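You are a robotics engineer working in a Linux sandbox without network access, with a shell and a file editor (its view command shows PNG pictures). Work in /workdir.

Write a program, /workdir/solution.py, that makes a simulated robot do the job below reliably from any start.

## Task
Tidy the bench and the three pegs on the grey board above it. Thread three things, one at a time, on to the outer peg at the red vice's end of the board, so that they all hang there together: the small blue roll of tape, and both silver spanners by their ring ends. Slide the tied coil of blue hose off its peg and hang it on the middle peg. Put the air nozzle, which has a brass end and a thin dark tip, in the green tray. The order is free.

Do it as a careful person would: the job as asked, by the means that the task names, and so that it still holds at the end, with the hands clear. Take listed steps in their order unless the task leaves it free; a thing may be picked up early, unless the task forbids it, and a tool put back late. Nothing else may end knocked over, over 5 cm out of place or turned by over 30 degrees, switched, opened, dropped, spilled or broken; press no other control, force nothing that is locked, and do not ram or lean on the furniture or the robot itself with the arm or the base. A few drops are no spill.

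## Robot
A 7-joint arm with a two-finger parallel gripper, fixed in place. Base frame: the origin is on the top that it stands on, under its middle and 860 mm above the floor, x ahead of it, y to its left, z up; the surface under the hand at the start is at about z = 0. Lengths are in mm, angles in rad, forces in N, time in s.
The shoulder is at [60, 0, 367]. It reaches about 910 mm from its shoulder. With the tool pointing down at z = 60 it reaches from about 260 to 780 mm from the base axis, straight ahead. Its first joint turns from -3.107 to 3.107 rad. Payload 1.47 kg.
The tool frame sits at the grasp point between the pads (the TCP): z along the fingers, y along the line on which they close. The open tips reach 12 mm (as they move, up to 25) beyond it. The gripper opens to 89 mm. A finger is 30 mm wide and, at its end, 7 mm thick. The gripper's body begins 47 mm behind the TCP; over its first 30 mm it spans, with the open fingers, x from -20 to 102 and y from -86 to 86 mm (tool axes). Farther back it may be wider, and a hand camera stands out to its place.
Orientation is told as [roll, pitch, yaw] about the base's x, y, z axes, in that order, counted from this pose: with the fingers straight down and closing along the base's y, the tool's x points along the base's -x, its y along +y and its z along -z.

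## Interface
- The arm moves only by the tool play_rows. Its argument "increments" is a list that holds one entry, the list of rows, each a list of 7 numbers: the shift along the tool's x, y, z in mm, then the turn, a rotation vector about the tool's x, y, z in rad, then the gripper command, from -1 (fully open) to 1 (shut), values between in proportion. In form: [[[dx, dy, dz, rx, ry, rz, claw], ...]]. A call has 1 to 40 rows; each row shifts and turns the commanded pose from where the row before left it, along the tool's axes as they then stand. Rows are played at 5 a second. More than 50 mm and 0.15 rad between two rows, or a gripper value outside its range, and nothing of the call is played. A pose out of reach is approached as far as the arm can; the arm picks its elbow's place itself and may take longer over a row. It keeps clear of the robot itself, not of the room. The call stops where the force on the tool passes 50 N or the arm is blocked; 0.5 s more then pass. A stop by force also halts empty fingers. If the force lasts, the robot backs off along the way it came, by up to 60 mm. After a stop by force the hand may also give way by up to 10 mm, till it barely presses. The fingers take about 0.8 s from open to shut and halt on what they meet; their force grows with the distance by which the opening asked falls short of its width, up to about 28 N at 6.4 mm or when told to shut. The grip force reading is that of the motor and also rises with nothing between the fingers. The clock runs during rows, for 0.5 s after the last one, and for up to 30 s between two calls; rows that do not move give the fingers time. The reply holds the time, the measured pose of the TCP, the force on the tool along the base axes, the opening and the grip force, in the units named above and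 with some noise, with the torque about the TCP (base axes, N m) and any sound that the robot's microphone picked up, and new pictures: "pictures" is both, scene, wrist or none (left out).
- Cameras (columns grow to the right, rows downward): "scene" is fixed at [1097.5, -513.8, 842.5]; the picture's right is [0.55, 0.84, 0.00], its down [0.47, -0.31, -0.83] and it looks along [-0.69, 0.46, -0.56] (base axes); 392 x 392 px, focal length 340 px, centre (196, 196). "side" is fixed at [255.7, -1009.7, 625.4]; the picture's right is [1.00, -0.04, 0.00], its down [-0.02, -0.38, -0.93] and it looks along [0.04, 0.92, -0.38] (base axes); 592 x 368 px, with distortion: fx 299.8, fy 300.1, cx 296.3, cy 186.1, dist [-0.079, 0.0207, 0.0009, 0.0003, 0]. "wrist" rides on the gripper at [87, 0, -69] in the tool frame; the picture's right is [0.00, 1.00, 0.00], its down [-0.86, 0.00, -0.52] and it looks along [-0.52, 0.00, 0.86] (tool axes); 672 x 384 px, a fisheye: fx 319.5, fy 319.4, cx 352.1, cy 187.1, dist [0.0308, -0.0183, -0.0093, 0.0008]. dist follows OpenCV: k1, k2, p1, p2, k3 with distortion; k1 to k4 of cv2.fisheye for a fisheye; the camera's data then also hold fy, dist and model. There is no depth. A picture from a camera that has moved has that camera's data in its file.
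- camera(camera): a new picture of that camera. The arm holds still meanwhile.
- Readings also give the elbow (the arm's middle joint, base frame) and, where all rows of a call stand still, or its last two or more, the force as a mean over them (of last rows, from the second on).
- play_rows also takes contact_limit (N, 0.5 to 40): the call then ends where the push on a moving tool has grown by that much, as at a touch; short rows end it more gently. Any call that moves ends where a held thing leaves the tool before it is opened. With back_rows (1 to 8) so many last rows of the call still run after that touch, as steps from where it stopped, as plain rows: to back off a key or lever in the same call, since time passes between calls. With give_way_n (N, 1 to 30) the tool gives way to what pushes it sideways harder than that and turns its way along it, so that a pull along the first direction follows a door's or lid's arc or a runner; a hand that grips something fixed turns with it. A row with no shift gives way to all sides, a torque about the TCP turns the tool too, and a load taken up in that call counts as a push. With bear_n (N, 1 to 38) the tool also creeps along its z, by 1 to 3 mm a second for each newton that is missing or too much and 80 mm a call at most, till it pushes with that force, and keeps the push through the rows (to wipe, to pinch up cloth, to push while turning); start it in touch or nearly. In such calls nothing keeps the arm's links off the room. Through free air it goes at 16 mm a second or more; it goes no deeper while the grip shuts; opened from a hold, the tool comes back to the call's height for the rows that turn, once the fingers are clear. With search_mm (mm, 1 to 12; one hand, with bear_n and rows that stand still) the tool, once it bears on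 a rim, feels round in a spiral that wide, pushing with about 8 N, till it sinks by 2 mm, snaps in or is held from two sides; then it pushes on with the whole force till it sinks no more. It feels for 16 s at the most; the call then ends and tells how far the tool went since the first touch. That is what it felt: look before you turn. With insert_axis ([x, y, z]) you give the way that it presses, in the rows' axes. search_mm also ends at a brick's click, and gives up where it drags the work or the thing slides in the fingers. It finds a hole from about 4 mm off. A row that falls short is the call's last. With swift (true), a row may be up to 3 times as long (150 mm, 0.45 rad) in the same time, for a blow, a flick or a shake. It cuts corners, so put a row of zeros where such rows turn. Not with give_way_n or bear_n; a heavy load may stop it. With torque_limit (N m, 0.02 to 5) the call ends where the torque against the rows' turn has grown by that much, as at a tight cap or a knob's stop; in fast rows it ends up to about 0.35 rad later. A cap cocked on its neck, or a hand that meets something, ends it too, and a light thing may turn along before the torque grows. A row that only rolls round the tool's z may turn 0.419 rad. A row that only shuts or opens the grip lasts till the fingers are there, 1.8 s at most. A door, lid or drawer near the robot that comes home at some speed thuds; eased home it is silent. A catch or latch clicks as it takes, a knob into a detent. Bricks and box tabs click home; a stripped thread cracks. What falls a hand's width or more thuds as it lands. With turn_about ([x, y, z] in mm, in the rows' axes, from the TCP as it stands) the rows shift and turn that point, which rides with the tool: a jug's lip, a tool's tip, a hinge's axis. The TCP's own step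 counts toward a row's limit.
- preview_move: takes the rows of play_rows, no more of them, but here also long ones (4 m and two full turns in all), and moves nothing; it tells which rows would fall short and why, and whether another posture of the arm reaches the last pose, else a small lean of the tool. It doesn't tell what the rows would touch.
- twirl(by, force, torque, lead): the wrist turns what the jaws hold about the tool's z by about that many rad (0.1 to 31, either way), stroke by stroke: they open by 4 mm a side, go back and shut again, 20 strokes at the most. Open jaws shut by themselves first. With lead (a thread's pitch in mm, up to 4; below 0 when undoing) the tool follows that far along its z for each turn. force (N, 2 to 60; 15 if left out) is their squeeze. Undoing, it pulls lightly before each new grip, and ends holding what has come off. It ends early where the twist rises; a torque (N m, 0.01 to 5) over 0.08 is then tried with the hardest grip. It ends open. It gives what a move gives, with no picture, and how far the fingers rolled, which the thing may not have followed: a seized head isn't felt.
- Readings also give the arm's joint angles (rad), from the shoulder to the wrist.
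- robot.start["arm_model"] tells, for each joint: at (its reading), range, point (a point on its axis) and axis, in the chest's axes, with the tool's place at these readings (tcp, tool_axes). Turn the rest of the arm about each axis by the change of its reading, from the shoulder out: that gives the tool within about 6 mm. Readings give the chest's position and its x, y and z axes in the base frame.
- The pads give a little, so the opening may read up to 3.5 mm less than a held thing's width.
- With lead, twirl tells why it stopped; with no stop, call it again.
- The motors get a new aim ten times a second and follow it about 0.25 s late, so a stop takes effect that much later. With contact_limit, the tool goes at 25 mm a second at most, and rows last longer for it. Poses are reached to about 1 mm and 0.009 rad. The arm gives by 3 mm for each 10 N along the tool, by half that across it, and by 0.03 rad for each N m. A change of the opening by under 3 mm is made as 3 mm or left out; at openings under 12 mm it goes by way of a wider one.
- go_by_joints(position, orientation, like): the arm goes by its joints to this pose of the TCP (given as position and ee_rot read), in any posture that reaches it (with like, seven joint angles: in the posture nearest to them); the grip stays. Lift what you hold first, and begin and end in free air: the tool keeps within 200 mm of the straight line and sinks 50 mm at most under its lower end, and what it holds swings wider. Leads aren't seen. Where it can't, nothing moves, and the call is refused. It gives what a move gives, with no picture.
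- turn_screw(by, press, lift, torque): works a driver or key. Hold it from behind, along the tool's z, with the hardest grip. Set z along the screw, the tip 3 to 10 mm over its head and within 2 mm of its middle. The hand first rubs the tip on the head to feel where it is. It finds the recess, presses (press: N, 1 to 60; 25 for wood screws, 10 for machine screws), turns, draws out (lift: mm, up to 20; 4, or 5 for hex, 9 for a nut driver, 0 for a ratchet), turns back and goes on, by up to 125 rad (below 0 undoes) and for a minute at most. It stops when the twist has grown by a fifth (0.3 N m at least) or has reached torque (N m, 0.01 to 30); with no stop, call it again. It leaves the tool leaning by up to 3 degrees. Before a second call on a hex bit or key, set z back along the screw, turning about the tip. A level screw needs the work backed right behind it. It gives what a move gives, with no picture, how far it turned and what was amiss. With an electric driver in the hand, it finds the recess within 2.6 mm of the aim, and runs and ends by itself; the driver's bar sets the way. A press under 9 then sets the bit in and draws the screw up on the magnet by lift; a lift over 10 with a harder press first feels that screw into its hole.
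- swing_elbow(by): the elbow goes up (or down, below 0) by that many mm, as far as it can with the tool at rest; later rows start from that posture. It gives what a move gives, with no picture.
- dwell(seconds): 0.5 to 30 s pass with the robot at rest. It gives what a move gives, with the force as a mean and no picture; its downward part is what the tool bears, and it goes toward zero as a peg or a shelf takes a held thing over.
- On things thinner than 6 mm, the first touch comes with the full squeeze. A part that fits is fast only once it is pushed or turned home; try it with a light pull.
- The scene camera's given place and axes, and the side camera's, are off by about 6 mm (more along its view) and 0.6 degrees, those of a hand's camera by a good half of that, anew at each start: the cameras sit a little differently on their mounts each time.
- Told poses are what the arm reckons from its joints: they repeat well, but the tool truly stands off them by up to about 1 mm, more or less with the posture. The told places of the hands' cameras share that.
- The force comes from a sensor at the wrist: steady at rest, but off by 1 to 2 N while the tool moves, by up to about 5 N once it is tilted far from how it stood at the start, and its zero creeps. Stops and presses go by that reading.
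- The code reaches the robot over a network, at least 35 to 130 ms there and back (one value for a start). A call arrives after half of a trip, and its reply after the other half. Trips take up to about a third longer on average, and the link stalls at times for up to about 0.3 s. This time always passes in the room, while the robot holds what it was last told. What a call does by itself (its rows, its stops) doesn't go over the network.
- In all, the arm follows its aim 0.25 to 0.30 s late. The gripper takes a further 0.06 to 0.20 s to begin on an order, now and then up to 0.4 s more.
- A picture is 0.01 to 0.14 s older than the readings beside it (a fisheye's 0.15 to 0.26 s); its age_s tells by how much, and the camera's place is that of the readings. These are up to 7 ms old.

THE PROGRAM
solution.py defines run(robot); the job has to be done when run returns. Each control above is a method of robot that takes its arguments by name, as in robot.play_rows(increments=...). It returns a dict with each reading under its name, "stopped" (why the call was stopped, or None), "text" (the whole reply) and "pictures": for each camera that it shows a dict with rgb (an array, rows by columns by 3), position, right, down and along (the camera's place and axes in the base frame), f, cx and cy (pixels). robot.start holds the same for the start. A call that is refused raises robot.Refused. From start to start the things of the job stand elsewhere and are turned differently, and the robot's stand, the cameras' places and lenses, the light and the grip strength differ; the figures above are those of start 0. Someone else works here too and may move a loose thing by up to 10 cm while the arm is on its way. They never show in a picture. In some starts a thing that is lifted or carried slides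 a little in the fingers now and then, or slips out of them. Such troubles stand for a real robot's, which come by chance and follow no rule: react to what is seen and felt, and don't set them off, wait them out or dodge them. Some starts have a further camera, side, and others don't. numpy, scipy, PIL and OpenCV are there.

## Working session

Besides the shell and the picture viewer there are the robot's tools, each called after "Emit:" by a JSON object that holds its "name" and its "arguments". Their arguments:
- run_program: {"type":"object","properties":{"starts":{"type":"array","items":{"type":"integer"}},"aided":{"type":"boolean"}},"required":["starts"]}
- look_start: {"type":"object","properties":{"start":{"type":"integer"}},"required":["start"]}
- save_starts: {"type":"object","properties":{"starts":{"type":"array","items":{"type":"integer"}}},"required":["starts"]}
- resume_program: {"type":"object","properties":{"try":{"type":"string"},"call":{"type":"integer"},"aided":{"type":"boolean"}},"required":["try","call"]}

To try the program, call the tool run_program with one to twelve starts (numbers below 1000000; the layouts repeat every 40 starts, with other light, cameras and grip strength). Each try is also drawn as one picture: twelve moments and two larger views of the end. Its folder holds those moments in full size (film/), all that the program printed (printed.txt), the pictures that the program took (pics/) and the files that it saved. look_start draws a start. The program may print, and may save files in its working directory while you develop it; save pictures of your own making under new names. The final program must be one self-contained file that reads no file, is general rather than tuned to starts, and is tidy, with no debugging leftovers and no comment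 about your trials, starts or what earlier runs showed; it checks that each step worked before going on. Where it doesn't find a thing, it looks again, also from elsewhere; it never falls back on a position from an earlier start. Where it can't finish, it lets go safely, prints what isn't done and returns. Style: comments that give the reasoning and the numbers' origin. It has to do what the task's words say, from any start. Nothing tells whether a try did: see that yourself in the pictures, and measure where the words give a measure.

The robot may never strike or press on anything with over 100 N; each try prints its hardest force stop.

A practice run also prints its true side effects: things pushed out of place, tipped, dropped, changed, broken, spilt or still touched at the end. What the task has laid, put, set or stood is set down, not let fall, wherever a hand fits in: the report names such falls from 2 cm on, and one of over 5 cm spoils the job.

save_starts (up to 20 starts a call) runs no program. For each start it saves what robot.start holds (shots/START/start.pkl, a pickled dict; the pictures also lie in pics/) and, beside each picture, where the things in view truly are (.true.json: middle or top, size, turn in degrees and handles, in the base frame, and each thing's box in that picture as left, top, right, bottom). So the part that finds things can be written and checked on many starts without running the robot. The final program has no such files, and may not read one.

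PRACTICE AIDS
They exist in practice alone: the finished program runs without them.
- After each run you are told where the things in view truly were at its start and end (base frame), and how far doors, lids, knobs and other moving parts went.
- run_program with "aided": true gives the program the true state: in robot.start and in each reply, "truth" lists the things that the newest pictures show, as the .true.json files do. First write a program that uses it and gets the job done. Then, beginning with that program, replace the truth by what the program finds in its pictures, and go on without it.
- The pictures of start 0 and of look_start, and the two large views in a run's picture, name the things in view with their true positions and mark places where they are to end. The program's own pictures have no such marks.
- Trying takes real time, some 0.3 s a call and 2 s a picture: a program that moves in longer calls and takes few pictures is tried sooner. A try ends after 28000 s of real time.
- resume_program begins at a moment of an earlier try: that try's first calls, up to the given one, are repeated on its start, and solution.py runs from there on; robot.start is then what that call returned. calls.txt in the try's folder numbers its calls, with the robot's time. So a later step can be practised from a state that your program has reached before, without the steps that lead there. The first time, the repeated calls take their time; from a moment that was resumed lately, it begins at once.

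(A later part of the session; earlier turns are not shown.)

```bash
cd /workdir && cat src/30_arm.py
```

```text
# ------------------------------------------------------------------------------------ moving

def felt(stopped):
    """Whether a call was ended by its contact limit, not by a blocked arm or a lost load."""
    return "force on the tool changed" in (stopped or "")


class Arm:
    """Moves the robot and remembers its last reading."""

    def __init__(self, robot):
        self.robot = robot
        self.reading = robot.start
        self.model = Kinematics(robot.start)
        self.random = np.random.default_rng(0)
        self.claw = -1.0
        self.load = NO_LOAD   # spheres round what the hand carries
        self.bumps = []       # where the tool was bound for when it met something in what seemed free air
        self.risk = None      # a function that gives the chance of losing a load that falls at these points

    @property
    def pose(self):
        angles = Rotation.from_euler("xyz", self.reading["ee_rot"])
        return np.array(self.reading["position"], float), angles.as_matrix() @ TOOL_AT_ZERO

    @property
    def joints(self):
        return np.array(self.reading["joint angles"], float)

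    @property
    def opening(self):
        return self.reading["width"]

    @property
    def force(self):
        return np.array(self.reading["force"], float)

    def hand(self):
        return np.vstack([hand_spheres(self.opening), self.load])

    def play(self, rows, **options):
        """Plays the rows; returns why they were stopped, or None."""
        for first in range(0, len(rows), 40):
            self.reading = self.robot.play_rows(increments=[rows[first:first + 40]], **options)
            if self.reading["stopped"]:
                return self.reading["stopped"]
        return None

    def follow(self, poses, step=30.0, angle=0.12, **options):
        """Goes through the poses in straight lines; a row lasts 0.2 s, so step sets the speed.

        The force reading drifts by up to 1 N for every 8 degrees of tilt, which may pass for a touch. So after
        a turn, a touch is believed only if it is felt again from where it stopped the tool.
        """
        poses = [self.pose] + through([self.pose] + list(poses), step, angle)
        stopped = self.play([[*map(float, a[1].T @ (b[0] - a[0])), *map(float, turn_between(a[1], b[1])), self.claw]
                             for a, b in zip(poses, poses[1:])], **options)
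        shifts, turns = np.array([apart(pose, self.pose) for pose in poses]).T
        reached = np.argmin(shifts / step + turns / angle)
        if felt(stopped) and turns[:reached + 1].max() > 8 * DEG:
            return self.follow(poses[reached + 1:] or poses[-1:], step, angle, **options)
        return stopped

    def go(self, poses, **options):
        """As follow, through what should be free air."""
        stopped = self.follow(poses, **options)
        if stopped:
            raise Failed(stopped)
        if np.linalg.norm(self.pose[0] - poses[-1][0]) > 8:
            raise Failed("the arm fell short of its aim")

    def retrace(self, path, **options):
        """Goes back to the start of a path from wherever on it the tool stands."""
        def off(k):
            a, b = path[k][0], path[k + 1][0]
            share = np.clip((self.pose[0] - a) @ (b - a) / max((b - a) @ (b - a), 1e-6), 0, 1)
            return np.linalg.norm(a + share * (b - a) - self.pose[0])

        self.go(path[min(range(len(path) - 1), key=off)::-1], **options)

    def touch(self, shift, step, limit):
        """Creeps by that shift; True if it met something on the way."""
        return bool(self.follow([moved(self.pose, shift)], step=step, contact_limit=limit))

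    def rest(self, **options):
        self.play([[0.0] * 6 + [self.claw]], **options)

    def set_opening(self, opening):
        self.claw = float(np.clip(1 - 2 * opening / OPEN, -1, 1))
        self.rest()
        return self.opening

    def shut(self):
        """Shuts by 5 mm at a time: at full speed, a finger that rode up on something would strike a blow."""
        self.claw = 1.0
        self.play([[0.0] * 6 + [float(1 - 2 * opening / OPEN)] for opening in np.arange(self.opening - 5, 12, -5)]
                  + [[0.0] * 6 + [self.claw]])
        return self.opening

    def effort(self, a, b):
        """The lengths of straight lines in joint space; a load is kept over the open bench where that can be."""
        length = np.linalg.norm(b - a, axis=-1)
        if not len(self.load):
            return length
        risks = [self.risk(self.model.forward(a + share * (b - a))[0]) for share in np.arange(0.05, 1, 0.1)]
        return length * (1 + 12 * np.mean(risks, 0))

    def postures(self, poses, room, hand=None, clutter=None, seeds=120):
        """Ways to go through the poses in straight lines, best first.

        Each is (cost, posture at the first pose, posture at the last). They are solved at the last pose, the
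        hardest one, and traced back from there.
        """
        model, hand = self.model, self.hand() if hand is None else hand
        q = self.random.uniform(model.low, model.high, (seeds, 7))
        q[:seeds // 4] = np.clip(self.joints + self.random.normal(0, 0.4, (seeds // 4, 7)), model.low, model.high)
        q[0] = self.joints
        q, alive = model.inverse(poses[-1], q, 40)
        q = last = q[alive]
        (gap, slack), (jerk, crowded) = np.full((2, len(q)), np.inf), np.zeros((2, len(q)))
        for pose in [poses[-1]] + through(poses[::-1], 30, 0.12):
            if not len(q):
                return []
            before = q
            q, alive = model.inverse(pose, q, 4)
            gap = np.minimum(gap, model.clearance(q, hand, room))
            slack = np.minimum(slack, np.minimum(q - model.low, model.high - q).min(1))
            jerk = np.maximum(jerk, np.abs(q - before).max(1))  # large near a singular posture
            crowded = np.maximum(crowded, model.crowding(q, clutter))
            alive &= (gap > 0) & (slack > 1e-3)
            q, last, gap, slack, jerk, crowded = (x[alive] for x in (q, last, gap, slack, jerk, crowded))
        if not len(q):
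            return []
        elbow_z = model.forward(q)[3][3][:, 2]
        cost = (0.25 * self.effort(self.joints, q) + np.maximum(0, 40 - gap) / 15 + crowded
                + 6 * np.maximum(0, 0.25 - slack) + 6 * np.maximum(0, jerk - 0.2) - elbow_z / 200)
        return [(cost[i], q[i], last[i]) for i in np.argsort(cost) if model.wrist_margin(q[[i]]) > 0]

    def route(self, goal, room):
        """Postures that lead to the goal by straight lines in joint space, or None."""
        model, hand, here = self.model, self.hand(), self.joints

        def gaps(q):
            return np.minimum(model.clearance(q, hand, room), 20 + 100 * model.wrist_margin(q))

        ends = gaps(np.array([here, goal]))

        def free(a, b):
            q = np.linspace(a, b, int(np.abs(b - a).max() / 0.05) + 2)
            # 20 mm of gap are asked for, less only while leaving or nearing a tight end.
            need = np.minimum(20, np.minimum(ends[0] - 3 + 40 * np.abs(q - here).max(1),
                                             ends[1] - 3 + 40 * np.abs(q - goal).max(1)))
            return (gaps(q) > need).all()

        vias = here + self.random.uniform(0, 1, (600, 1)) * (goal - here)
        vias += self.random.normal(0, 1, (600, 7)) * self.random.uniform(0.15, 0.9, (600, 1))
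        vias = np.clip(vias, model.low, model.high)
        efforts = 0.5 + self.effort(here, vias) + self.effort(vias, goal)  # a bend has to be worth its while
        direct = free(here, goal)
        if direct:
            worthwhile = efforts < self.effort(here, goal)
            vias, efforts = vias[worthwhile], efforts[worthwhile]
        vias = vias[np.argsort(efforts)]
        vias = vias[gaps(vias) > 35] if len(vias) else vias
        leaving, nearing = [], []
        for via in vias[:60]:
            leaves, nears = free(here, via), free(via, goal)
            if leaves and nears:
                return [via, goal]
            leaving += [via] * bool(leaves)
            nearing += [via] * bool(nears)
        if direct:
            return [goal]
        for a, b in itertools.product(leaving[:6], nearing[:6]):
            if free(a, b):
                return [a, b, goal]
        return None

    def swing(self, goal):
        """Goes along a straight line in joint space; False if the arm refuses or strays from it.

        Over a long step go_by_joints may choose another posture and sweep wide, so the steps are short.
        Each takes about a second, so shorter ones still carry a load gently.
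        """
        step = 0.2 if len(self.load) else 0.35
        for q in np.linspace(self.joints, goal, int(np.abs(goal - self.joints).max() / step) + 2)[1:]:
            tcp, tool = (x[0] for x in self.model.forward(q)[:2])
            try:
                self.reading = self.robot.go_by_joints(position=tcp.tolist(), orientation=roll_pitch_yaw(tool),
                                                       like=q.tolist())
            except self.robot.Refused:
                return False
            if self.reading["stopped"]:
                if self.opening > 3:  # nothing has slipped out, so something stood in the way
                    self.bumps.append(tcp)
                raise Failed(self.reading["stopped"])
            if np.abs(self.joints - q).max() > 0.4:
                return False
        return True

    def travel(self, postures, room):
        """Goes to the first of these postures that a free route leads to; False if there is none."""
        for _, goal, _ in postures[:24:3]:
            route = self.route(goal, room)
            if route and all(self.swing(q) for q in route):
                return True
        return False
```

```bash
cd /workdir && cat src/40_view.py src/50_board.py
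```

```text
# ---------------------------------------------------------------------------------- pictures

CAMERA = np.array([87.0, 0.0, -69.0])  # the hand camera's place in the tool frame


def chroma(rgb):
    """Brightness, greenness and blueness as logarithms: shade shifts only the first."""
    r, g, b = np.moveaxis(np.log(rgb + 6.0), -1, 0)  # the 6 keeps the grain of dark parts small
    return g, g - (r + b) / 2, b - r


def balanced(rgb, gains):
    """Takes out a colour cast, which scales sRGB values plus 14; a clipped channel is as bright as any other."""
    true = np.maximum((rgb + 14) * np.float32(gains) - 14, 0)
    return true + ramp(rgb, 215, 245) * (true.max(-1, keepdims=True) - true)


class View:
    """A picture of the hand's fisheye camera, with the tool's pose and opening at that time."""

    def __init__(self, picture, pose, opening, mount, gains):
        self.picture, self.pose, self.opening = picture, pose, opening
        self.rgb = picture["rgb"].astype(np.float32)
        self.focal = np.array([picture["f"], picture["fy"]])
        self.centre = np.array([picture["cx"], picture["cy"]])
        self.light, self.green, self.blue = chroma(cv2.GaussianBlur(balanced(self.rgb, gains), (0, 0), 0.7))
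        self.remount(mount)

    def remount(self, mount):
        """Corrects the told place of the camera by a shift and a turn in the tool's axes."""
        u, _, v = np.linalg.svd(np.array([self.picture[k] for k in ("right", "down", "along")]))
        self.position = self.picture["position"] + self.pose[1] @ mount[:3]
        self.axes = u @ v @ turn(self.pose[1] @ mount[3:]).T

    def stretch(self, angle):
        k, a = self.picture["dist"], angle * angle
        return 1 + a * (k[0] + a * (k[1] + a * (k[2] + a * k[3])))

    def project(self, points):
        q = (points - self.position) @ self.axes.T
        radius = np.hypot(q[..., 0], q[..., 1]) + 1e-9
        angle = np.minimum(np.arctan2(radius, q[..., 2]), 1.35)  # beyond the lens's circle anyway
        return self.centre + self.focal * q[..., :2] * (angle * self.stretch(angle) / radius)[..., None]

    def rays(self, pixels):
        xy = (np.asarray(pixels, float) - self.centre) / self.focal
        angle = radius = np.linalg.norm(xy, axis=-1, keepdims=True) + 1e-9
        for _ in range(6):
            angle = radius / self.stretch(np.minimum(angle, 1.35))
        return np.concatenate([np.sin(angle) * xy / radius, np.cos(angle)], -1) @ self.axes

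    def on_plane(self, pixels, point, normal):
        rays = self.rays(pixels)
        return self.position + rays * (np.dot(point - self.position, normal) / (rays @ normal))[..., None]

    def sample(self, image, points):
        """The values of an image of this view's size where the points show; zero outside it."""
        pixels = self.project(points).astype(np.float32)
        values = cv2.remap(image, pixels.reshape(-1, *pixels.shape[-2:]), None, cv2.INTER_LINEAR)
        return values.reshape(pixels.shape[:-1] + image.shape[2:])

    def of_tool(self, points):
        return self.pose[0] + points @ self.pose[1].T

    def scale(self, point):
        """Pixels to a mm at that point."""
        return self.focal[0] / np.linalg.norm(point - self.position)

    def shows(self):
        """1 where the picture shows the room, 0 on the hand and outside the lens's circle."""
        mask = np.zeros(self.light.shape, np.uint8)
        cv2.circle(mask, tuple(int(c) for c in self.centre), int(1.06 * self.focal[0]), 1, -1)
        for *centre, radius in hand_spheres(self.opening):
            if centre[0] < 30:  # the camera does not see itself; 4 mm are added for its unknown mount
                point = self.of_tool(np.array(centre))
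                cv2.circle(mask, tuple(int(c) for c in self.project(point)), int((radius + 4) * self.scale(point)), 0, -1)
        return mask.astype(np.float32)


def white_balance(picture, pose, opening):
    """The gains that make the fingers' pads the neutral grey that they are."""
    view = View(picture, pose, opening, np.zeros(6), np.ones(3))
    pads = view.of_tool(np.array([[x, side * opening / 2, z] for x in range(-9, 10, 2)
                                  for side in (-1, 1) for z in range(-24, 5, 2)]))
    colours = view.sample(cv2.GaussianBlur(view.rgb, (0, 0), 0.7), pads) + 14
    return np.median(colours[:, 1:2] / colours, 0)


class Eye:
    """Takes the hand camera's pictures and keeps what is known of its mount and colours."""

    def __init__(self, arm):
        self.arm, self.mount = arm, np.zeros(6)
        self.gains = white_balance(arm.reading["pictures"]["wrist"], arm.pose, arm.opening)

    def last(self):
        return View(self.arm.reading["pictures"]["wrist"], self.arm.pose, self.arm.opening, self.mount, self.gains)

    def look(self):
        self.arm.rest(pictures="wrist")  # a picture is up to 0.26 s old, so the arm first comes to rest
        return self.last()


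def camera_pose(place, azimuth, pitch):
    """The tool's pose with its camera at that place, uppermost, and the fingers that far below level."""
    axes = turn(UP * azimuth) @ turn([0, pitch, 0]) @ tool_axes(heading(0), UP)
    return place - axes @ CAMERA, axes


def ramp(values, zero, one):
    return np.clip((values - zero) / (one - zero), 0, 1).astype(np.float32)


def peak(scores):
    """The highest score and its place (column, row), refined by a parabola in each direction."""
    row, column = np.unravel_index(np.argmax(scores), scores.shape)
    place = []
    for line, i in ((scores[row], column), (scores[:, column], row)):
        a, b, c = line[i - 1:i + 2] if 0 < i < len(line) - 1 else (0, 1, 0)
        place.append(i + 0.5 * (a - c) / min(a - 2 * b + c, -1e-9))
    return float(scores[row, column]), np.array(place)


# ----------------------------------------------------------------- finding the coil and pegs

COIL_RADIUS = 61.0        # to the middle of its bundle of turns
COIL_SAG = 54.0           # from a peg's axis down to the centre of the coil on it
ROD_RADIUS = 3.0          # a peg is a round rod,
ROD_LENGTH = 70.0         # level for this long from the board to its bend,
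TIP_LENGTH = 15.0         # with a tip
TIP_SLOPE = 37 * DEG      # that is turned up


def hose_pixels(view):
    """The hose is the bluest thing about: 0.95 to 1.4, against 0.15 for the board."""
    return (view.blue > 0.6) & (view.shows() > 0)


def miss_circle(view, rays, centre, normal, radius):
    """By how far each ray passes the circle, and at which of its 120 points."""
    across = unit(np.cross(normal, UP))
    points = circle(centre, radius, across, np.cross(normal, across), 120) - view.position
    squared = (points ** 2).sum(1) - (rays @ points.T) ** 2
    return np.sqrt(np.maximum(squared.min(1), 1e-6)), squared.argmin(1)


def fit_coil(sightings, centre, yaw):
    """Fits an upright ring to rays of hose; gives its centre, its normal's bearing and how much of it shows."""
    def misses(x):
        return [miss_circle(view, rays, x[:3], heading(x[3]), COIL_RADIUS) for view, rays in sightings]

    fit = optimize.least_squares(lambda x: np.concatenate([m for m, _ in misses(x)]), [*centre, yaw],
                                 loss="cauchy", f_scale=8.0, x_scale=[1, 1, 1, 0.02], diff_step=1e-4, max_nfev=40)
    miss, where = (np.concatenate(part) for part in zip(*misses(fit.x)))
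    shown = len(set(where[miss < 8] // 4)) / 30
    return fit.x[:3], fit.x[3], shown * np.mean(miss < 8)


def hose_rays(view, mask):
    pixels = np.argwhere(mask)[:, ::-1]
    return view.rays(pixels[::max(1, len(pixels) // 400)])


def find_coil(view):
    """The coil's centre and the level direction into the board behind it, or None."""
    hose = hose_pixels(view)
    closed = cv2.dilate(hose.astype(np.uint8), np.ones((13, 13), np.uint8))  # bridges the ties
    contours, tree = cv2.findContours(closed, cv2.RETR_CCOMP, cv2.CHAIN_APPROX_NONE)
    best = (0.8, None)
    for contour, (_, _, _, parent) in zip(contours, tree[0] if contours else []):
        if parent < 0 or cv2.contourArea(contour) < 500:
            continue
        rim = cv2.drawContours(np.zeros_like(closed), [contour], 0, 1, 44)
        rays = hose_rays(view, hose & (rim > 0))
        middle = unit(view.rays(contour[:, 0]).mean(0))
        centre = view.position + middle * COIL_RADIUS / np.percentile(np.linalg.norm(rays - middle, axis=1), 90)
        for guess in (-0.7, 0.0, 0.7):
            at, yaw, quality = fit_coil([(view, rays)], centre, bearing(middle) + guess)
            into = heading(yaw) * np.sign(heading(yaw) @ middle)
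            # Through the coil shows the bluish grey board, and it hangs well above the bench.
            behind = view.sample(view.blue, circle(at, 30, np.cross(into, UP), UP))
            if quality > best[0] and at[2] > 200 and abs(np.median(behind) - 0.13) < 0.15:
                best = (quality, (at, into))
    return best[1]


def refit_coil(views, centre, into, within=16):
    """The coil again, from the hose that shows near where it is thought to be."""
    sightings = []
    for view in views:
        rays = hose_rays(view, hose_pixels(view))
        rays = rays[miss_circle(view, rays, centre, into, COIL_RADIUS)[0] < within] if len(rays) else rays
        if len(rays) > 40:
            sightings.append((view, rays))
    if not sightings:
        return centre, into, 0.0
    centre, yaw, quality = fit_coil(sightings, centre, bearing(into))
    return centre, heading(yaw), quality


def off_the_board(view):
    """0 on the plain board, 1 on what differs from it in brightness or, like bare steel, in hue."""
    light, _, blue = chroma(cv2.medianBlur(view.picture["rgb"], 61).astype(np.float32))
    warmer = cv2.GaussianBlur(blue - chroma(view.rgb)[2], (0, 0), 1.2)
    return np.maximum(ramp(np.abs(view.light - light), 0.04, 0.24), ramp(warmer, 0.04, 0.13))


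def tip_direction(into):
    return -into * np.cos(TIP_SLOPE) + UP * np.sin(TIP_SLOPE)


def match_peg(view, odd, bend, into, within, rod=30.0):
    """Where the bend of a peg shows, by the outline of its tip and that much rod; and a score of up to 1."""
    across = np.cross(into, UP)
    at = view.project(bend)
    half = int(1.3 * (rod + 8) * view.scale(bend)) + 6

    def outline(radius, longer):
        image = np.zeros((8 * half + 4, 8 * half + 4), np.uint8)  # drawn four times as fine
        for axis, length in ((into, rod), (tip_direction(into), TIP_LENGTH + longer)):
            rims = [circle(end, radius, across, np.cross(axis, across), 20) for end in (bend, bend + axis * length)]
            corners = (view.project(np.vstack(rims)) - at + half + 0.5) * 4 - 0.5
            cv2.fillConvexPoly(image, cv2.convexHull(np.round(corners * 16).astype(np.int32)), 255, shift=4)
        return cv2.resize(image, None, fx=0.25, fy=0.25, interpolation=cv2.INTER_AREA).astype(np.float32)

    inside = outline(ROD_RADIUS, 0)
    beside = outline(2 * ROD_RADIUS, ROD_RADIUS) - inside
    reach = int(within * view.scale(bend)) + 2
    if not (0 <= at[0] < odd.shape[1] and 0 <= at[1] < odd.shape[0]):
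        return 0.0, at
    window = cv2.getRectSubPix(odd, (2 * (half + reach) + 1,) * 2, tuple(map(float, at)))
    score, place = peak(cv2.matchTemplate(window, inside / inside.sum() - beside / beside.sum(), cv2.TM_CCORR))
    return score, at + place - reach


def pegs_beside(views, coil, into):
    """Rough bends of the free pegs on either side of the coil, nearest first.

    The rods are level, so in a level plane at their height they show as bars at the same place
    from every viewpoint.
    """
    across = np.cross(into, UP)
    steps, depths, heights = np.arange(-440.0, 441, 2), np.arange(-80.0, 111, 2), np.arange(40.0, 71, 2)
    grid = coil + heights[:, None, None, None] * UP + depths[:, None, None] * into + steps[:, None] * across
    seen = np.minimum.reduce([view.sample(off_the_board(view) * view.shows(), grid) for view in views])
    bars = ndimage.uniform_filter(seen, (1, 31, 3))
    bars -= np.maximum(np.roll(bars, 7, 2), np.roll(bars, -7, 2))
    bars[:, :, np.abs(steps) < COIL_RADIUS + 25] = 0
    along = bars.max((0, 1))
    found = []
    for k in np.flatnonzero((along > 0.45) & (along == ndimage.maximum_filter1d(along, 41))):
        i, j = np.unravel_index(np.argmax(bars[:, :, k]), bars.shape[:2])
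        found.append(grid[i, j, k] - into * 42)  # the bar's middle is this far from the bend
    return sorted(found, key=lambda bend: np.linalg.norm(bend - coil))


def fit_pegs(views, bends, into, mount):
    """Fits two pegs' bends to the views, and with them the camera's mount unless that is given.

    Gives the bends, the way into the board, the mount and, for each peg, its misses in mm in the views that showed it.
    """
    odd = [off_the_board(view) for view in views]
    # The mount is said to be off by some 3.5 mm and 0.35 degrees.
    spread = np.repeat([3.5, 0.35 * DEG], 3) * (1 if mount is None else 1e-3)
    bends, given = np.array(bends), np.zeros(6) if mount is None else mount
    mount = given
    for within, rod in ((16, 55.0), (5, 30.0), (3, 30.0)):
        sightings = []
        for (view, image), k in itertools.product(zip(views, odd), range(len(bends))):
            view.remount(mount)
            score, pixel = match_peg(view, image, bends[k], into, within, rod)
            if score > 0.45:
                sightings.append((view, k, pixel))

        def misses(x):
            for view in views:
                view.remount(given + x[:6] * spread)
            at = x[6:].reshape(-1, 3)
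            return np.array([(view.project(at[k]) - pixel) / view.scale(at[k]) for view, k, pixel in sightings])

        def cost(x):  # a sighting is good to 0.4 mm; the last part only holds a peg that nothing showed
            return np.concatenate([misses(x).ravel() / 0.4, x[:6], (x[6:] - bends.ravel()) / 50])

        x = optimize.least_squares(cost, np.concatenate([(mount - given) / spread, bends.ravel()]), loss="soft_l1", f_scale=2).x
        off = [np.linalg.norm(miss) for miss in misses(x)]
        bends, mount = x[6:].reshape(-1, 3), given + x[:6] * spread
        into = unit(np.cross(UP, bends[-1] - bends[0]))  * np.sign(np.cross(UP, bends[-1] - bends[0]) @ into)
    return bends, into, mount, [[o for o, s in zip(off, sightings) if s[1] == k] for k in range(len(bends))]



class Board:
    """The bends of the three pegs, the coil's own first, and the level direction into the board."""

    def __init__(self, bends, into):
        self.bends, self.into = np.array(bends), into
        self.across = np.cross(into, UP) * np.sign(np.cross(into, UP) @ (bends[-1] - bends[0]))

    def gaps(self, centres, near):
        """Distances to the board and its pegs; unless near, also to all that may hang on them."""
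        axes = np.column_stack([self.across, self.into, UP])
        points, pegs = (centres - self.bends[0]) @ axes, (self.bends - self.bends[0]) @ axes
        # An air line comes down about 200 mm beyond the coil's peg and 30 mm before the bends.
        gaps = [np.hypot(np.maximum(points[..., 0] + 170, 0), np.maximum(-60 - points[..., 1], 0))]
        if near:
            boxes = [(peg + [-3, -15, -3], peg + [3, ROD_LENGTH, 12]) for peg in pegs]
        else:
            boxes = [([-75, -15, -175], pegs[-1] + [75, ROD_LENGTH, 20])]
        # The board ends about 210 mm below its pegs.
        boxes.append(([-2000, ROD_LENGTH - (0 if near else 15), -260], [2000, 2000, 2000]))
        return np.minimum.reduce(gaps + [np.linalg.norm(points - np.clip(points, *box), axis=-1) for box in boxes])
```

```bash
cd /workdir && cat src/60_bench.py
```

```text
# ------------------------------------------------------------- finding the things on the bench

BENCH_HUE = (0.155, 0.08)  # the greenness and blueness of the bench's mat
RING_X = 74.4              # from a spanner's middle to the middle of its ring
RING_RADII = (7.3, 10.5)
TAPE_RADII = (16.0, 20.0, 31.0)  # its bore, its card core, its outside


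def material(view, name):
    """How much each pixel looks like that material, from 0 to 1; the limits lie between the things' hues."""
    green, blue = view.green - BENCH_HUE[0], view.blue - BENCH_HUE[1]
    if name.startswith("not "):
        return 1 - material(view, name[4:])
    if name == "backdrop":  # the mat, which a sheen may pale, or the blue rag
        backdrop = np.maximum(ramp(green, -0.105, -0.06) * ramp(np.abs(blue), 0.25, 0.12), material(view, "blue"))
        return cv2.dilate(backdrop, np.ones((3, 3)))  # bright things bleed their hue a pixel into it
    if name == "deep blue":  # the tape's tread, unlike the rag; highlights pale it in stripes, which are bridged
        return cv2.dilate(ramp(blue, 0.6, 0.85), np.ones((11, 11)))
    return {"bare": lambda: ramp(green, -0.09, -0.04) * ramp(green, 0.14, 0.08) * ramp(np.abs(blue), 0.25, 0.12),
            "tray": lambda: ramp(green, 0.04, 0.12) * ramp(np.abs(blue), 0.35, 0.2),
            "grey": lambda: ramp(green, -0.04, -0.11) * ramp(np.abs(blue + 0.1), 0.4, 0.25),
            "blue": lambda: ramp(blue, 0.2, 0.4),
            "brass": lambda: ramp(blue, -0.25, -0.5) * ramp(green, -0.45, -0.3),
            "red": lambda: ramp(green, -0.45, -0.6) * ramp(blue, -0.5, -0.8)}[name]()


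def bar(x, y, start, end, half_width):
    """The distance from a bar along x, below zero inside it; the outlines below are such distances."""
    return np.maximum(np.maximum(start - x, x - end), np.abs(y) - half_width)


def annulus(x, y, inner, outer):
    return np.abs(np.hypot(x, y) - (inner + outer) / 2) - (outer - inner) / 2


def spanner_outline(x, y):
    head = np.maximum(np.hypot(x + 73.5, y) - 14.5, -bar(x, y, -100, -70, 6.5))
    return np.minimum.reduce([annulus(x - RING_X, y, *RING_RADII), head, bar(x, y, -66, 66, 6.3 - x / 55)])


def edge_outline(x, y):
    return bar(x, y, -86, 86, 4.5)


def tape_outline(x, y):
    return np.hypot(x, y) - TAPE_RADII[2]


def rim_outline(x, y):
    return bar(x, y, -TAPE_RADII[2], TAPE_RADII[2], 9.5)


def nozzle_outline(x, y):
    return np.minimum.reduce([bar(x, y, 38, 50, 8), bar(x, y, -27, 40, 6), bar(x, y, -51, 0, 2)])


def tray_outline(x, y):
    return bar(x, y, -55, 55, 50)


def round_about(outline, near, far, side=0):
    """A band along an outline; with a side, only on its left (1) or right (-1)."""
    return lambda x, y: np.maximum.reduce([near - outline(x, y), outline(x, y) - far, -side * y - 9 * (side == 0)])


class Shape:
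    """A kind of thing as it lies: x runs along it, toward a spanner's ring or the nozzle's brass end.

    It looks the same again after a turn by period. Each part is (material, outline, heights). A fit of the
    parts is trusted from sure on, which lies about 0.1 above that of the best look-alikes.
    """

    def __init__(self, name, outline, radius, thickness, period, sure, parts, standing=None):
        self.name, self.outline, self.radius, self.thickness = name, outline, radius, thickness
        self.period, self.sure, self.parts = period, sure, parts
        self.standing = standing  # the shape that it shows if it has come to stand on its edge after a fall
        size = np.clip(thickness / 2, 7, 15)
        x, y = np.mgrid[-radius:radius + 1:size, -2 * size:2.1 * size:size].reshape(2, -1)
        self.spheres = np.array([(u, v, thickness / 2, size) for u, v in zip(x, y) if outline(u, v) < 0])

    def points(self, frame):
        """The centres of the spheres that cover it where it lies in that frame."""
        return placed(frame, self.spheres[:, :3])


SPANNER_ON_EDGE = Shape("spanner", edge_outline, 100, 24, np.pi, 0.62, [
    ("grey", lambda x, y: bar(x, y, -62, 62, 3), [12]), ("grey", lambda x, y: bar(np.abs(x), y, 62, 84, 3), [12]),
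    ("backdrop", round_about(edge_outline, 5, 12, 1), [12]), ("backdrop", round_about(edge_outline, 5, 12, -1), [12]),
    ("backdrop", lambda x, y: bar(np.abs(x), y, 93, 99, 5), [12])])
SPANNER = Shape("spanner", spanner_outline, 98, 9, 2 * np.pi, 0.55, [
    ("grey", lambda x, y: spanner_outline(x, y) + 20 * (np.abs(x) > 58), [6]),
    ("grey", lambda x, y: spanner_outline(x, y) + 20 * (np.abs(x) < 45), [6]),
    ("backdrop", round_about(spanner_outline, 1.5, 8, 1), [6]),
    ("backdrop", round_about(spanner_outline, 1.5, 8, -1), [6])], SPANNER_ON_EDGE)
TAPE_ON_RIM = Shape("tape", rim_outline, 52, 62, np.pi, 0.87, [
    ("blue", lambda x, y: bar(x, y, -9, 9, 7), [4, 58]), ("blue", lambda x, y: bar(np.abs(x), y, 22, 30, 8), [31]),
    ("deep blue", rim_outline, [31]), ("not blue", round_about(rim_outline, 3, 12), [0, 31, 62])])
TAPE = Shape("tape", tape_outline, 48, 19, 0, 0.68, [
    ("blue", lambda x, y: annulus(x, y, *TAPE_RADII[1:]), [19]),
    ("not blue", lambda x, y: annulus(x, y, 10, TAPE_RADII[1]), [19]),
    ("not blue", round_about(tape_outline, 3, 12), [0, 19])], TAPE_ON_RIM)
NOZZLE = Shape("nozzle", nozzle_outline, 62, 16, 2 * np.pi, 0.63, [
    ("brass", lambda x, y: bar(x, y, 13, 50, 6), [9]), ("grey", lambda x, y: bar(x, y, -27, 11, 3), [8]),
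    ("backdrop", round_about(nozzle_outline, 2, 9), [8])])
TRAY = Shape("tray", tray_outline, 86, 30, np.pi, 0.55, [
    ("tray", round_about(tray_outline, -12, 0), [2, 30]), ("not tray", round_about(tray_outline, 0, 10), [2, 30])])
KINDS = (SPANNER, TAPE, NOZZLE, TRAY)


def lying(position, yaw):
    """The frame of a thing that lies on the bench."""
    return np.array([position[0], position[1], 0.0]), turn(UP * yaw)


def placed(frame, points):
    return frame[0] + np.asarray(points) @ frame[1].T


def in_sight(view, points):
    """1 where the points are in the picture and hidden neither by the hand nor by the robot's plate."""
    seen = view.sample(view.shows(), points)
    for z in PLATE[:, 2]:
        share = (z - points[..., 2:]) / (view.position[2] - points[..., 2:] + 1e-6)
        xy = (points + (view.position - points) * share)[..., :2]
        seen[(xy > PLATE[0, :2]).all(-1) & (xy < PLATE[1, :2]).all(-1) & (np.abs(share[..., 0] - 0.5) < 0.5)] = 0
    return seen


def shape_scores(view, shape, frame, reach, pitch, angles, telling):
    """How well the shape fits, by angle, y and x about that frame: the product of its parts' fits.

    telling(view, points) is 1 for the points at which the picture counts, 0 for the others.
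    """
    half = int(shape.radius / pitch)
    steps = np.arange(-half - int(reach / pitch), half + int(reach / pitch) + 1) * pitch
    grid = frame[0] + steps[:, None, None] * frame[1][:, 1] + steps[:, None] * frame[1][:, 0]
    x, y = np.meshgrid(*[np.arange(-half, half + 1) * pitch] * 2)
    scores = 1
    for name, outline, heights in shape.parts:
        planes = np.array([grid + z * frame[1][:, 2] for z in heights])
        seen, image = telling(view, planes).min(0), view.sample(material(view, name), planes)
        # A tall thing stands only where it shows both at its foot and at its top.
        image = seen * (image.max(0) if name.startswith("not ") else image.min(0))
        fits = []
        for cos, sin in zip(np.cos(angles), np.sin(angles)):
            mask = ramp(outline(x * cos + y * sin, y * cos - x * sin), pitch / 2, -pitch / 2)
            match, shown = (cv2.matchTemplate(i, mask / mask.sum(), cv2.TM_CCORR) for i in (image, seen))
            fits.append((match + 0.1 * (1 - shown)) / (shown + 0.2 * (1 - shown)))  # a hidden part counts half
        scores = scores * np.array(fits)
    return scores


def refine(view, shape, frame, reach=10, telling=in_sight):
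    """The shape's score and frame, found within that reach and 8 degrees of the given one."""
    angles = np.arange(-8, 9, 2) * DEG if shape.period else np.zeros(1)
    scores = shape_scores(view, shape, frame, reach, 1.0, angles, telling)
    _, (k, _) = peak(scores.max((1, 2))[None])
    score, place = peak(scores[int(round(k))])
    angle = np.interp(k, np.arange(len(angles)), angles)
    return score, (frame[0] + frame[1][:, :2] @ (place - reach), frame[1] @ turn(UP * angle))


class Thing:
    """Something on the bench: its shape, how well that fitted the picture, and its frame."""

    def __init__(self, shape, score, frame):
        self.shape, self.score, self.frame = shape, score, frame
        self.place, self.points = frame[0], shape.points(frame)
        self.sure, self.stands = score > shape.sure, shape not in KINDS
        self.rank = score + self.sure * (2 - self.stands)  # to lie flat is by far the likelier

    def distance(self, place):
        return np.linalg.norm((self.place - place)[:2])

    def overlaps(self, other):
        """Whether the two would have to be one and the same."""
        x, y, _ = (other.place - self.place) @ self.frame[1]
        return np.hypot(x, y) < 28 or self.shape.outline(x, y) < 10


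def find_shape(view, shape, near, reach, telling):
    """The things of that shape, if only a poor likeness, within that reach of a place on the bench."""
    origin = lying(near, 0)
    angles = np.arange(0, shape.period + 1e-3, 6 * DEG)
    scores = shape_scores(view, shape, origin, reach, 3.0, angles, telling)
    best, found = scores.max(0), []
    places = np.argwhere((best > 0.25) & (best == ndimage.maximum_filter(best, 21)))
    for row, column in sorted(places, key=lambda place: -best[tuple(place)])[:4]:
        position = origin[0][:2] + 3.0 * (np.array([column, row]) - len(best) // 2)
        angle = angles[scores[:, row, column].argmax()]
        fits = [refine(view, shape, lying(position, angle + half), telling=telling)
                for half in (0, np.pi)[:1 + (shape is SPANNER)]]
        # A bright ring swells in the picture and may pass for the open end, unless that is in sight as well.
        fit = max(fits, key=lambda f: f[0] + 0.09 * telling(view, placed(f[1], [[RING_X, 0, 6]]))[0])
        found.append(Thing(shape, *fit))
    return [thing for thing in found if thing.score > 0.3]


def displacement(shape, was, now):
    """The least move, in the base frame, that brings a lying thing from one frame to the other."""
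    angle = bearing(now[1][:, 0]) - bearing(was[1][:, 0])
    angle = (angle + shape.period / 2) % shape.period - shape.period / 2 if shape.period else 0.0
    return now[0] - turn(UP * angle) @ was[0], turn(UP * angle)


def fit_ring(view, held):
    """The frame of a held spanner in the tool's, from the edges of its ring; and a score of up to 1.

    Between the pads it can slide along itself and pivot; the small shift aside takes up the camera's error.
    """
    image = cv2.GaussianBlur(np.log(view.rgb + 12), (0, 0), 0.8)
    angles = np.arange(0, 360, 7.5) * DEG
    radial = np.array([heading(a) for a in angles])
    camera = compose(invert(compose(view.pose, held)), (view.position, view.axes))[0] - [RING_X, 0, 0]
    facing, free, top = radial @ camera > 9, np.cos(angles) > -0.75, UP * SPANNER.thickness
    # The rim of the hole, its far rim where the wall inside shows, and the outline but for the shank.
    normals = np.vstack([radial, radial[radial @ camera < -9], radial[free]])
    edges = np.vstack([RING_RADII[0] * radial + top, RING_RADII[0] * radial[radial @ camera < -9],
                       (RING_RADII[1] * radial + top * ~facing[:, None])[free]]) + [RING_X, 0, 0]
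    pinch, best = np.array([0, 0, tip_reach(12) - 3]), np.zeros(3)
    for spans, steps in (((16, 4, 12), (0.8, 0.8, 4)), ((2.4, 0.8, 4), (0.2, 0.2, 1))):
        slides, asides, pivots = (b + np.arange(-span, span + 0.01, step) for b, span, step in zip(best, spans, steps))
        shifts = np.array([[slide, aside, 0] for slide in slides for aside in asides])
        results = []
        for pivot in pivots:
            spin = turn([0, pivot * DEG, 0])
            frame = compose((pinch - spin @ pinch, spin), held)
            origin, axes = compose(view.pose, frame)
            outer, inner = (view.sample(image, origin + (shifts[:, None] + edges + side * normals) @ axes.T)
                            for side in (0.45, -0.45))
            scores = np.tanh(np.linalg.norm(outer - inner, axis=-1) / 0.3).mean(1) - 0.003 * abs(pivot)
            k = np.argmax(scores)
            results.append((scores[k], [*shifts[k, :2], pivot], compose(frame, (shifts[k], np.eye(3)))))
        score, best, frame = max(results, key=lambda result: result[0])
    return score, frame


def spanners_hanging(view, bend, into):
    """How many spanners hang on a peg, in a view from some 40 degrees aside.

    They mirror the room, so only their sharp upright edges tell: those of one span 10 to 14 mm, of two 16 to 23.
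    """
    middle = bend + into * ROD_LENGTH / 2
    steps, drops = np.arange(-42.0, 42, 0.5), np.arange(58.0, 112, 1.5)  # below where the tape ends
    points = middle + steps[:, None] * unit(np.cross(middle - view.position, UP)) - drops[:, None, None] * UP
    image = ndimage.uniform_filter1d(view.sample(cv2.GaussianBlur(np.log(view.rgb + 12), (0, 0), 0.7), points), 5, 0)
    shown = view.sample(view.shows(), points)[:, 3:]
    sharp = (np.linalg.norm(image[:, 3:] - image[:, :-3], axis=-1) * shown).sum(0) > 0.14 * np.maximum(shown.sum(0), 12)
    return 0 if not sharp.any() else 1 if np.ptp(steps[3:][sharp]) < 15.2 else 2


def tape_hanging(view, bend, into):
    """1 if the tape's blue face shows on a peg, else 0; spanners before it hide up to half of it."""
    middle = bend - UP * (TAPE_RADII[0] - ROD_RADIUS)
    face = circle(middle, np.mean(TAPE_RADII[1:]), np.cross(into, UP), UP)
    points = face + np.arange(-10.0, ROD_LENGTH, 3)[:, None, None] * into
    return int(view.sample(material(view, "blue"), points).mean(1).max() > 0.35)


def largest_patch(mask):
    patches = ndimage.label(mask)[0]
    return patches == 1 + np.argmax(np.bincount(patches.ravel(), minlength=2)[1:])


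class Bench:
    """What may stand on the bench: the space through which no view has yet shown bare mat."""

    CELL, LAYER, REACH = 8.0, 15.0, 960.0

    def __init__(self):
        steps, heights = np.arange(-self.REACH, self.REACH, self.CELL), np.arange(3.0, TRANSIT_Z + 60, self.LAYER)
        self.points = np.stack(np.meshgrid(steps, steps, heights, indexing="ij"), -1)
        self.ground = self.points[:, :, 0]
        self.solid = self.points[..., 2] < TRANSIT_Z - 10
        self.bare = np.zeros(self.ground.shape[:2], bool)  # as the newest view of each place showed it
        self.green = np.zeros(self.ground.shape[:2], bool)  # the tray, which may cover a corner of the top
        self.inland = np.zeros(self.ground.shape[:2])      # how far each place lies within the bench's edge
        self.risks = np.zeros(self.ground.shape[:2])       # the chance of losing a thing that falls there
        self.vice = (5000.0, None)  # the largest red patch so far: its area in square mm, and its middle

    def add(self, view):
        red = largest_patch(view.sample(material(view, "red"), self.points[:, :, 3]) > 0.5)
        if red.sum() * self.CELL ** 2 > self.vice[0]:
            self.vice = (red.sum() * self.CELL ** 2, self.ground[red].mean(0))
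        bare = material(view, "bare") * view.shows()
        if bare.max() > 0.8:  # the gauge's column has the mat's hue, but is darker
            bare = cv2.erode(bare * (view.light > np.median(view.light[bare > 0.8]) - 0.4), np.ones((3, 3)))
        points = self.points[self.solid]
        pixels = np.round(view.project(points)).astype(int)
        inside = ((pixels >= 0) & (pixels < bare.shape[::-1])).all(1) & (points[:, 2] < view.position[2])
        self.solid[self.solid] = ~inside | (bare[tuple((pixels * inside[:, None]).T[::-1])] < 0.8)
        seen = in_sight(view, self.ground) > 0.9
        self.bare[seen] = view.sample(material(view, "bare"), self.ground)[seen] > 0.6
        foot, rim = (view.sample(material(view, "tray"), self.ground + z * UP) for z in (0, TRAY.thickness))
        self.green |= seen & (np.minimum(foot, rim) > 0.5)
        self.find_edge()

    def find_edge(self):
        """The bench's top is the hull of the largest bare patch, as the floor has green specks too."""
        cells = np.argwhere(largest_patch(ndimage.binary_opening(~self.solid[:, :, 0] | self.green, np.ones((5, 5)))))
        top = np.zeros(self.inland.shape, np.uint8)
        if len(cells):
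            cv2.fillConvexPoly(top, cv2.convexHull(cells[:, ::-1].astype(np.int32)), 1)
        self.inland = ndimage.distance_transform_edt(top, self.CELL)
        # A thing that falls from the hand comes to rest some 80 mm off: on the floor it is lost, on clutter it may be.
        self.risks = ndimage.gaussian_filter(np.where(top, 0.4 * self.solid[:, :, 0], 1.0), 80 / self.CELL)

    def cells(self, points):
        indices = np.round((points - self.ground[0, 0])[..., :2] / self.CELL).astype(int)
        return tuple(np.moveaxis(np.clip(indices, 0, len(self.ground) - 1), -1, 0))

    def from_edge(self, points):
        return self.inland[self.cells(points)]

    def risk(self, points):
        return self.risks[self.cells(points)]

    def was_bare(self, thing):
        """Whether bare mat has shown where a thing lies now, so that it must have come there since."""
        under = self.solid[:, :, 0][self.cells(thing.points)][self.from_edge(thing.points) > 0]
        return under.sum() < 0.55 * len(under)

    def under(self, thing):
        """The cells that a thing covers; if it has always lain there, also the fringe that it hid from all views."""
        x, y, _ = np.moveaxis((self.ground - thing.place) @ thing.frame[1], -1, 0)
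        return thing.shape.outline(x, y) < (4 if self.was_bare(thing) else 14)

    def vacate(self, thing):
        self.solid[self.under(thing)] = False

    def telling(self, view, points):
        """Beyond the edge the picture tells nothing: a thing may jut out there, and the floor has the hue of steel."""
        return in_sight(view, points) * (self.from_edge(points) > 0)

    def find(self, view, kind, fell_at, near=None, reach=520):
        """What looks like a thing of that kind, best first; fell_at is where one has fallen from, or None."""
        near, telling = view.position if near is None else near, self.telling
        found = [thing for thing in find_shape(view, kind, near, reach, telling) if self.from_edge(thing.place)]
        if kind.standing and fell_at is not None:  # these plain shapes have many look-alikes, so more is asked
            found += [thing for thing in find_shape(view, kind.standing, near, reach, telling)
                      if thing.distance(fell_at) < 450 and self.from_edge(thing.place) > 35 and self.was_bare(thing)]
        found.sort(key=lambda thing: -thing.rank)
        return [thing for k, thing in enumerate(found) if not any(better.overlaps(thing) for better in found[:k])]

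    def open_top(self):
        """The cells of the top but for its rim and what the robot's plate covers."""
        xy = self.ground[..., :2]
        return (self.inland > 25) & ~((xy > PLATE[0, :2] - 25) & (xy < PLATE[1, :2] + 25)).all(-1)

    def clutter(self, known):
        """A function that gives the distances of points from all that may stand there, but for the known things."""
        solid = self.solid & (self.open_top() & self.solid[:, :, 0])[..., None]
        for thing in known:
            solid[self.under(thing)] = False
        # Space that was only ever seen against the floor floats; real things rise from the top.
        solid = ndimage.binary_propagation(solid & (self.points[..., 2] < self.LAYER), np.ones((3, 3, 3)), solid)
        solid = np.flip(np.logical_or.accumulate(np.flip(solid, 2), 2), 2)
        size = np.array([self.CELL, self.CELL, self.LAYER])
        solid[0, 0, 0] = True  # the distances need something to be counted from
        distance = ndimage.distance_transform_edt(~solid, size) - ndimage.distance_transform_edt(solid, size)
        return lambda points: ndimage.map_coordinates(
            distance, np.moveaxis((points - self.points[0, 0, 0]) / size, -1, 0), order=1, mode="nearest")

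    def free_places(self, radius):
        """Points of the bench with that much bare mat all round, or the roomiest that there are."""
        room = ndimage.distance_transform_edt(self.bare & self.open_top(), self.CELL)[::4, ::4]
        return self.ground[::4, ::4][room >= min(radius, 0.8 * room.max())]
```

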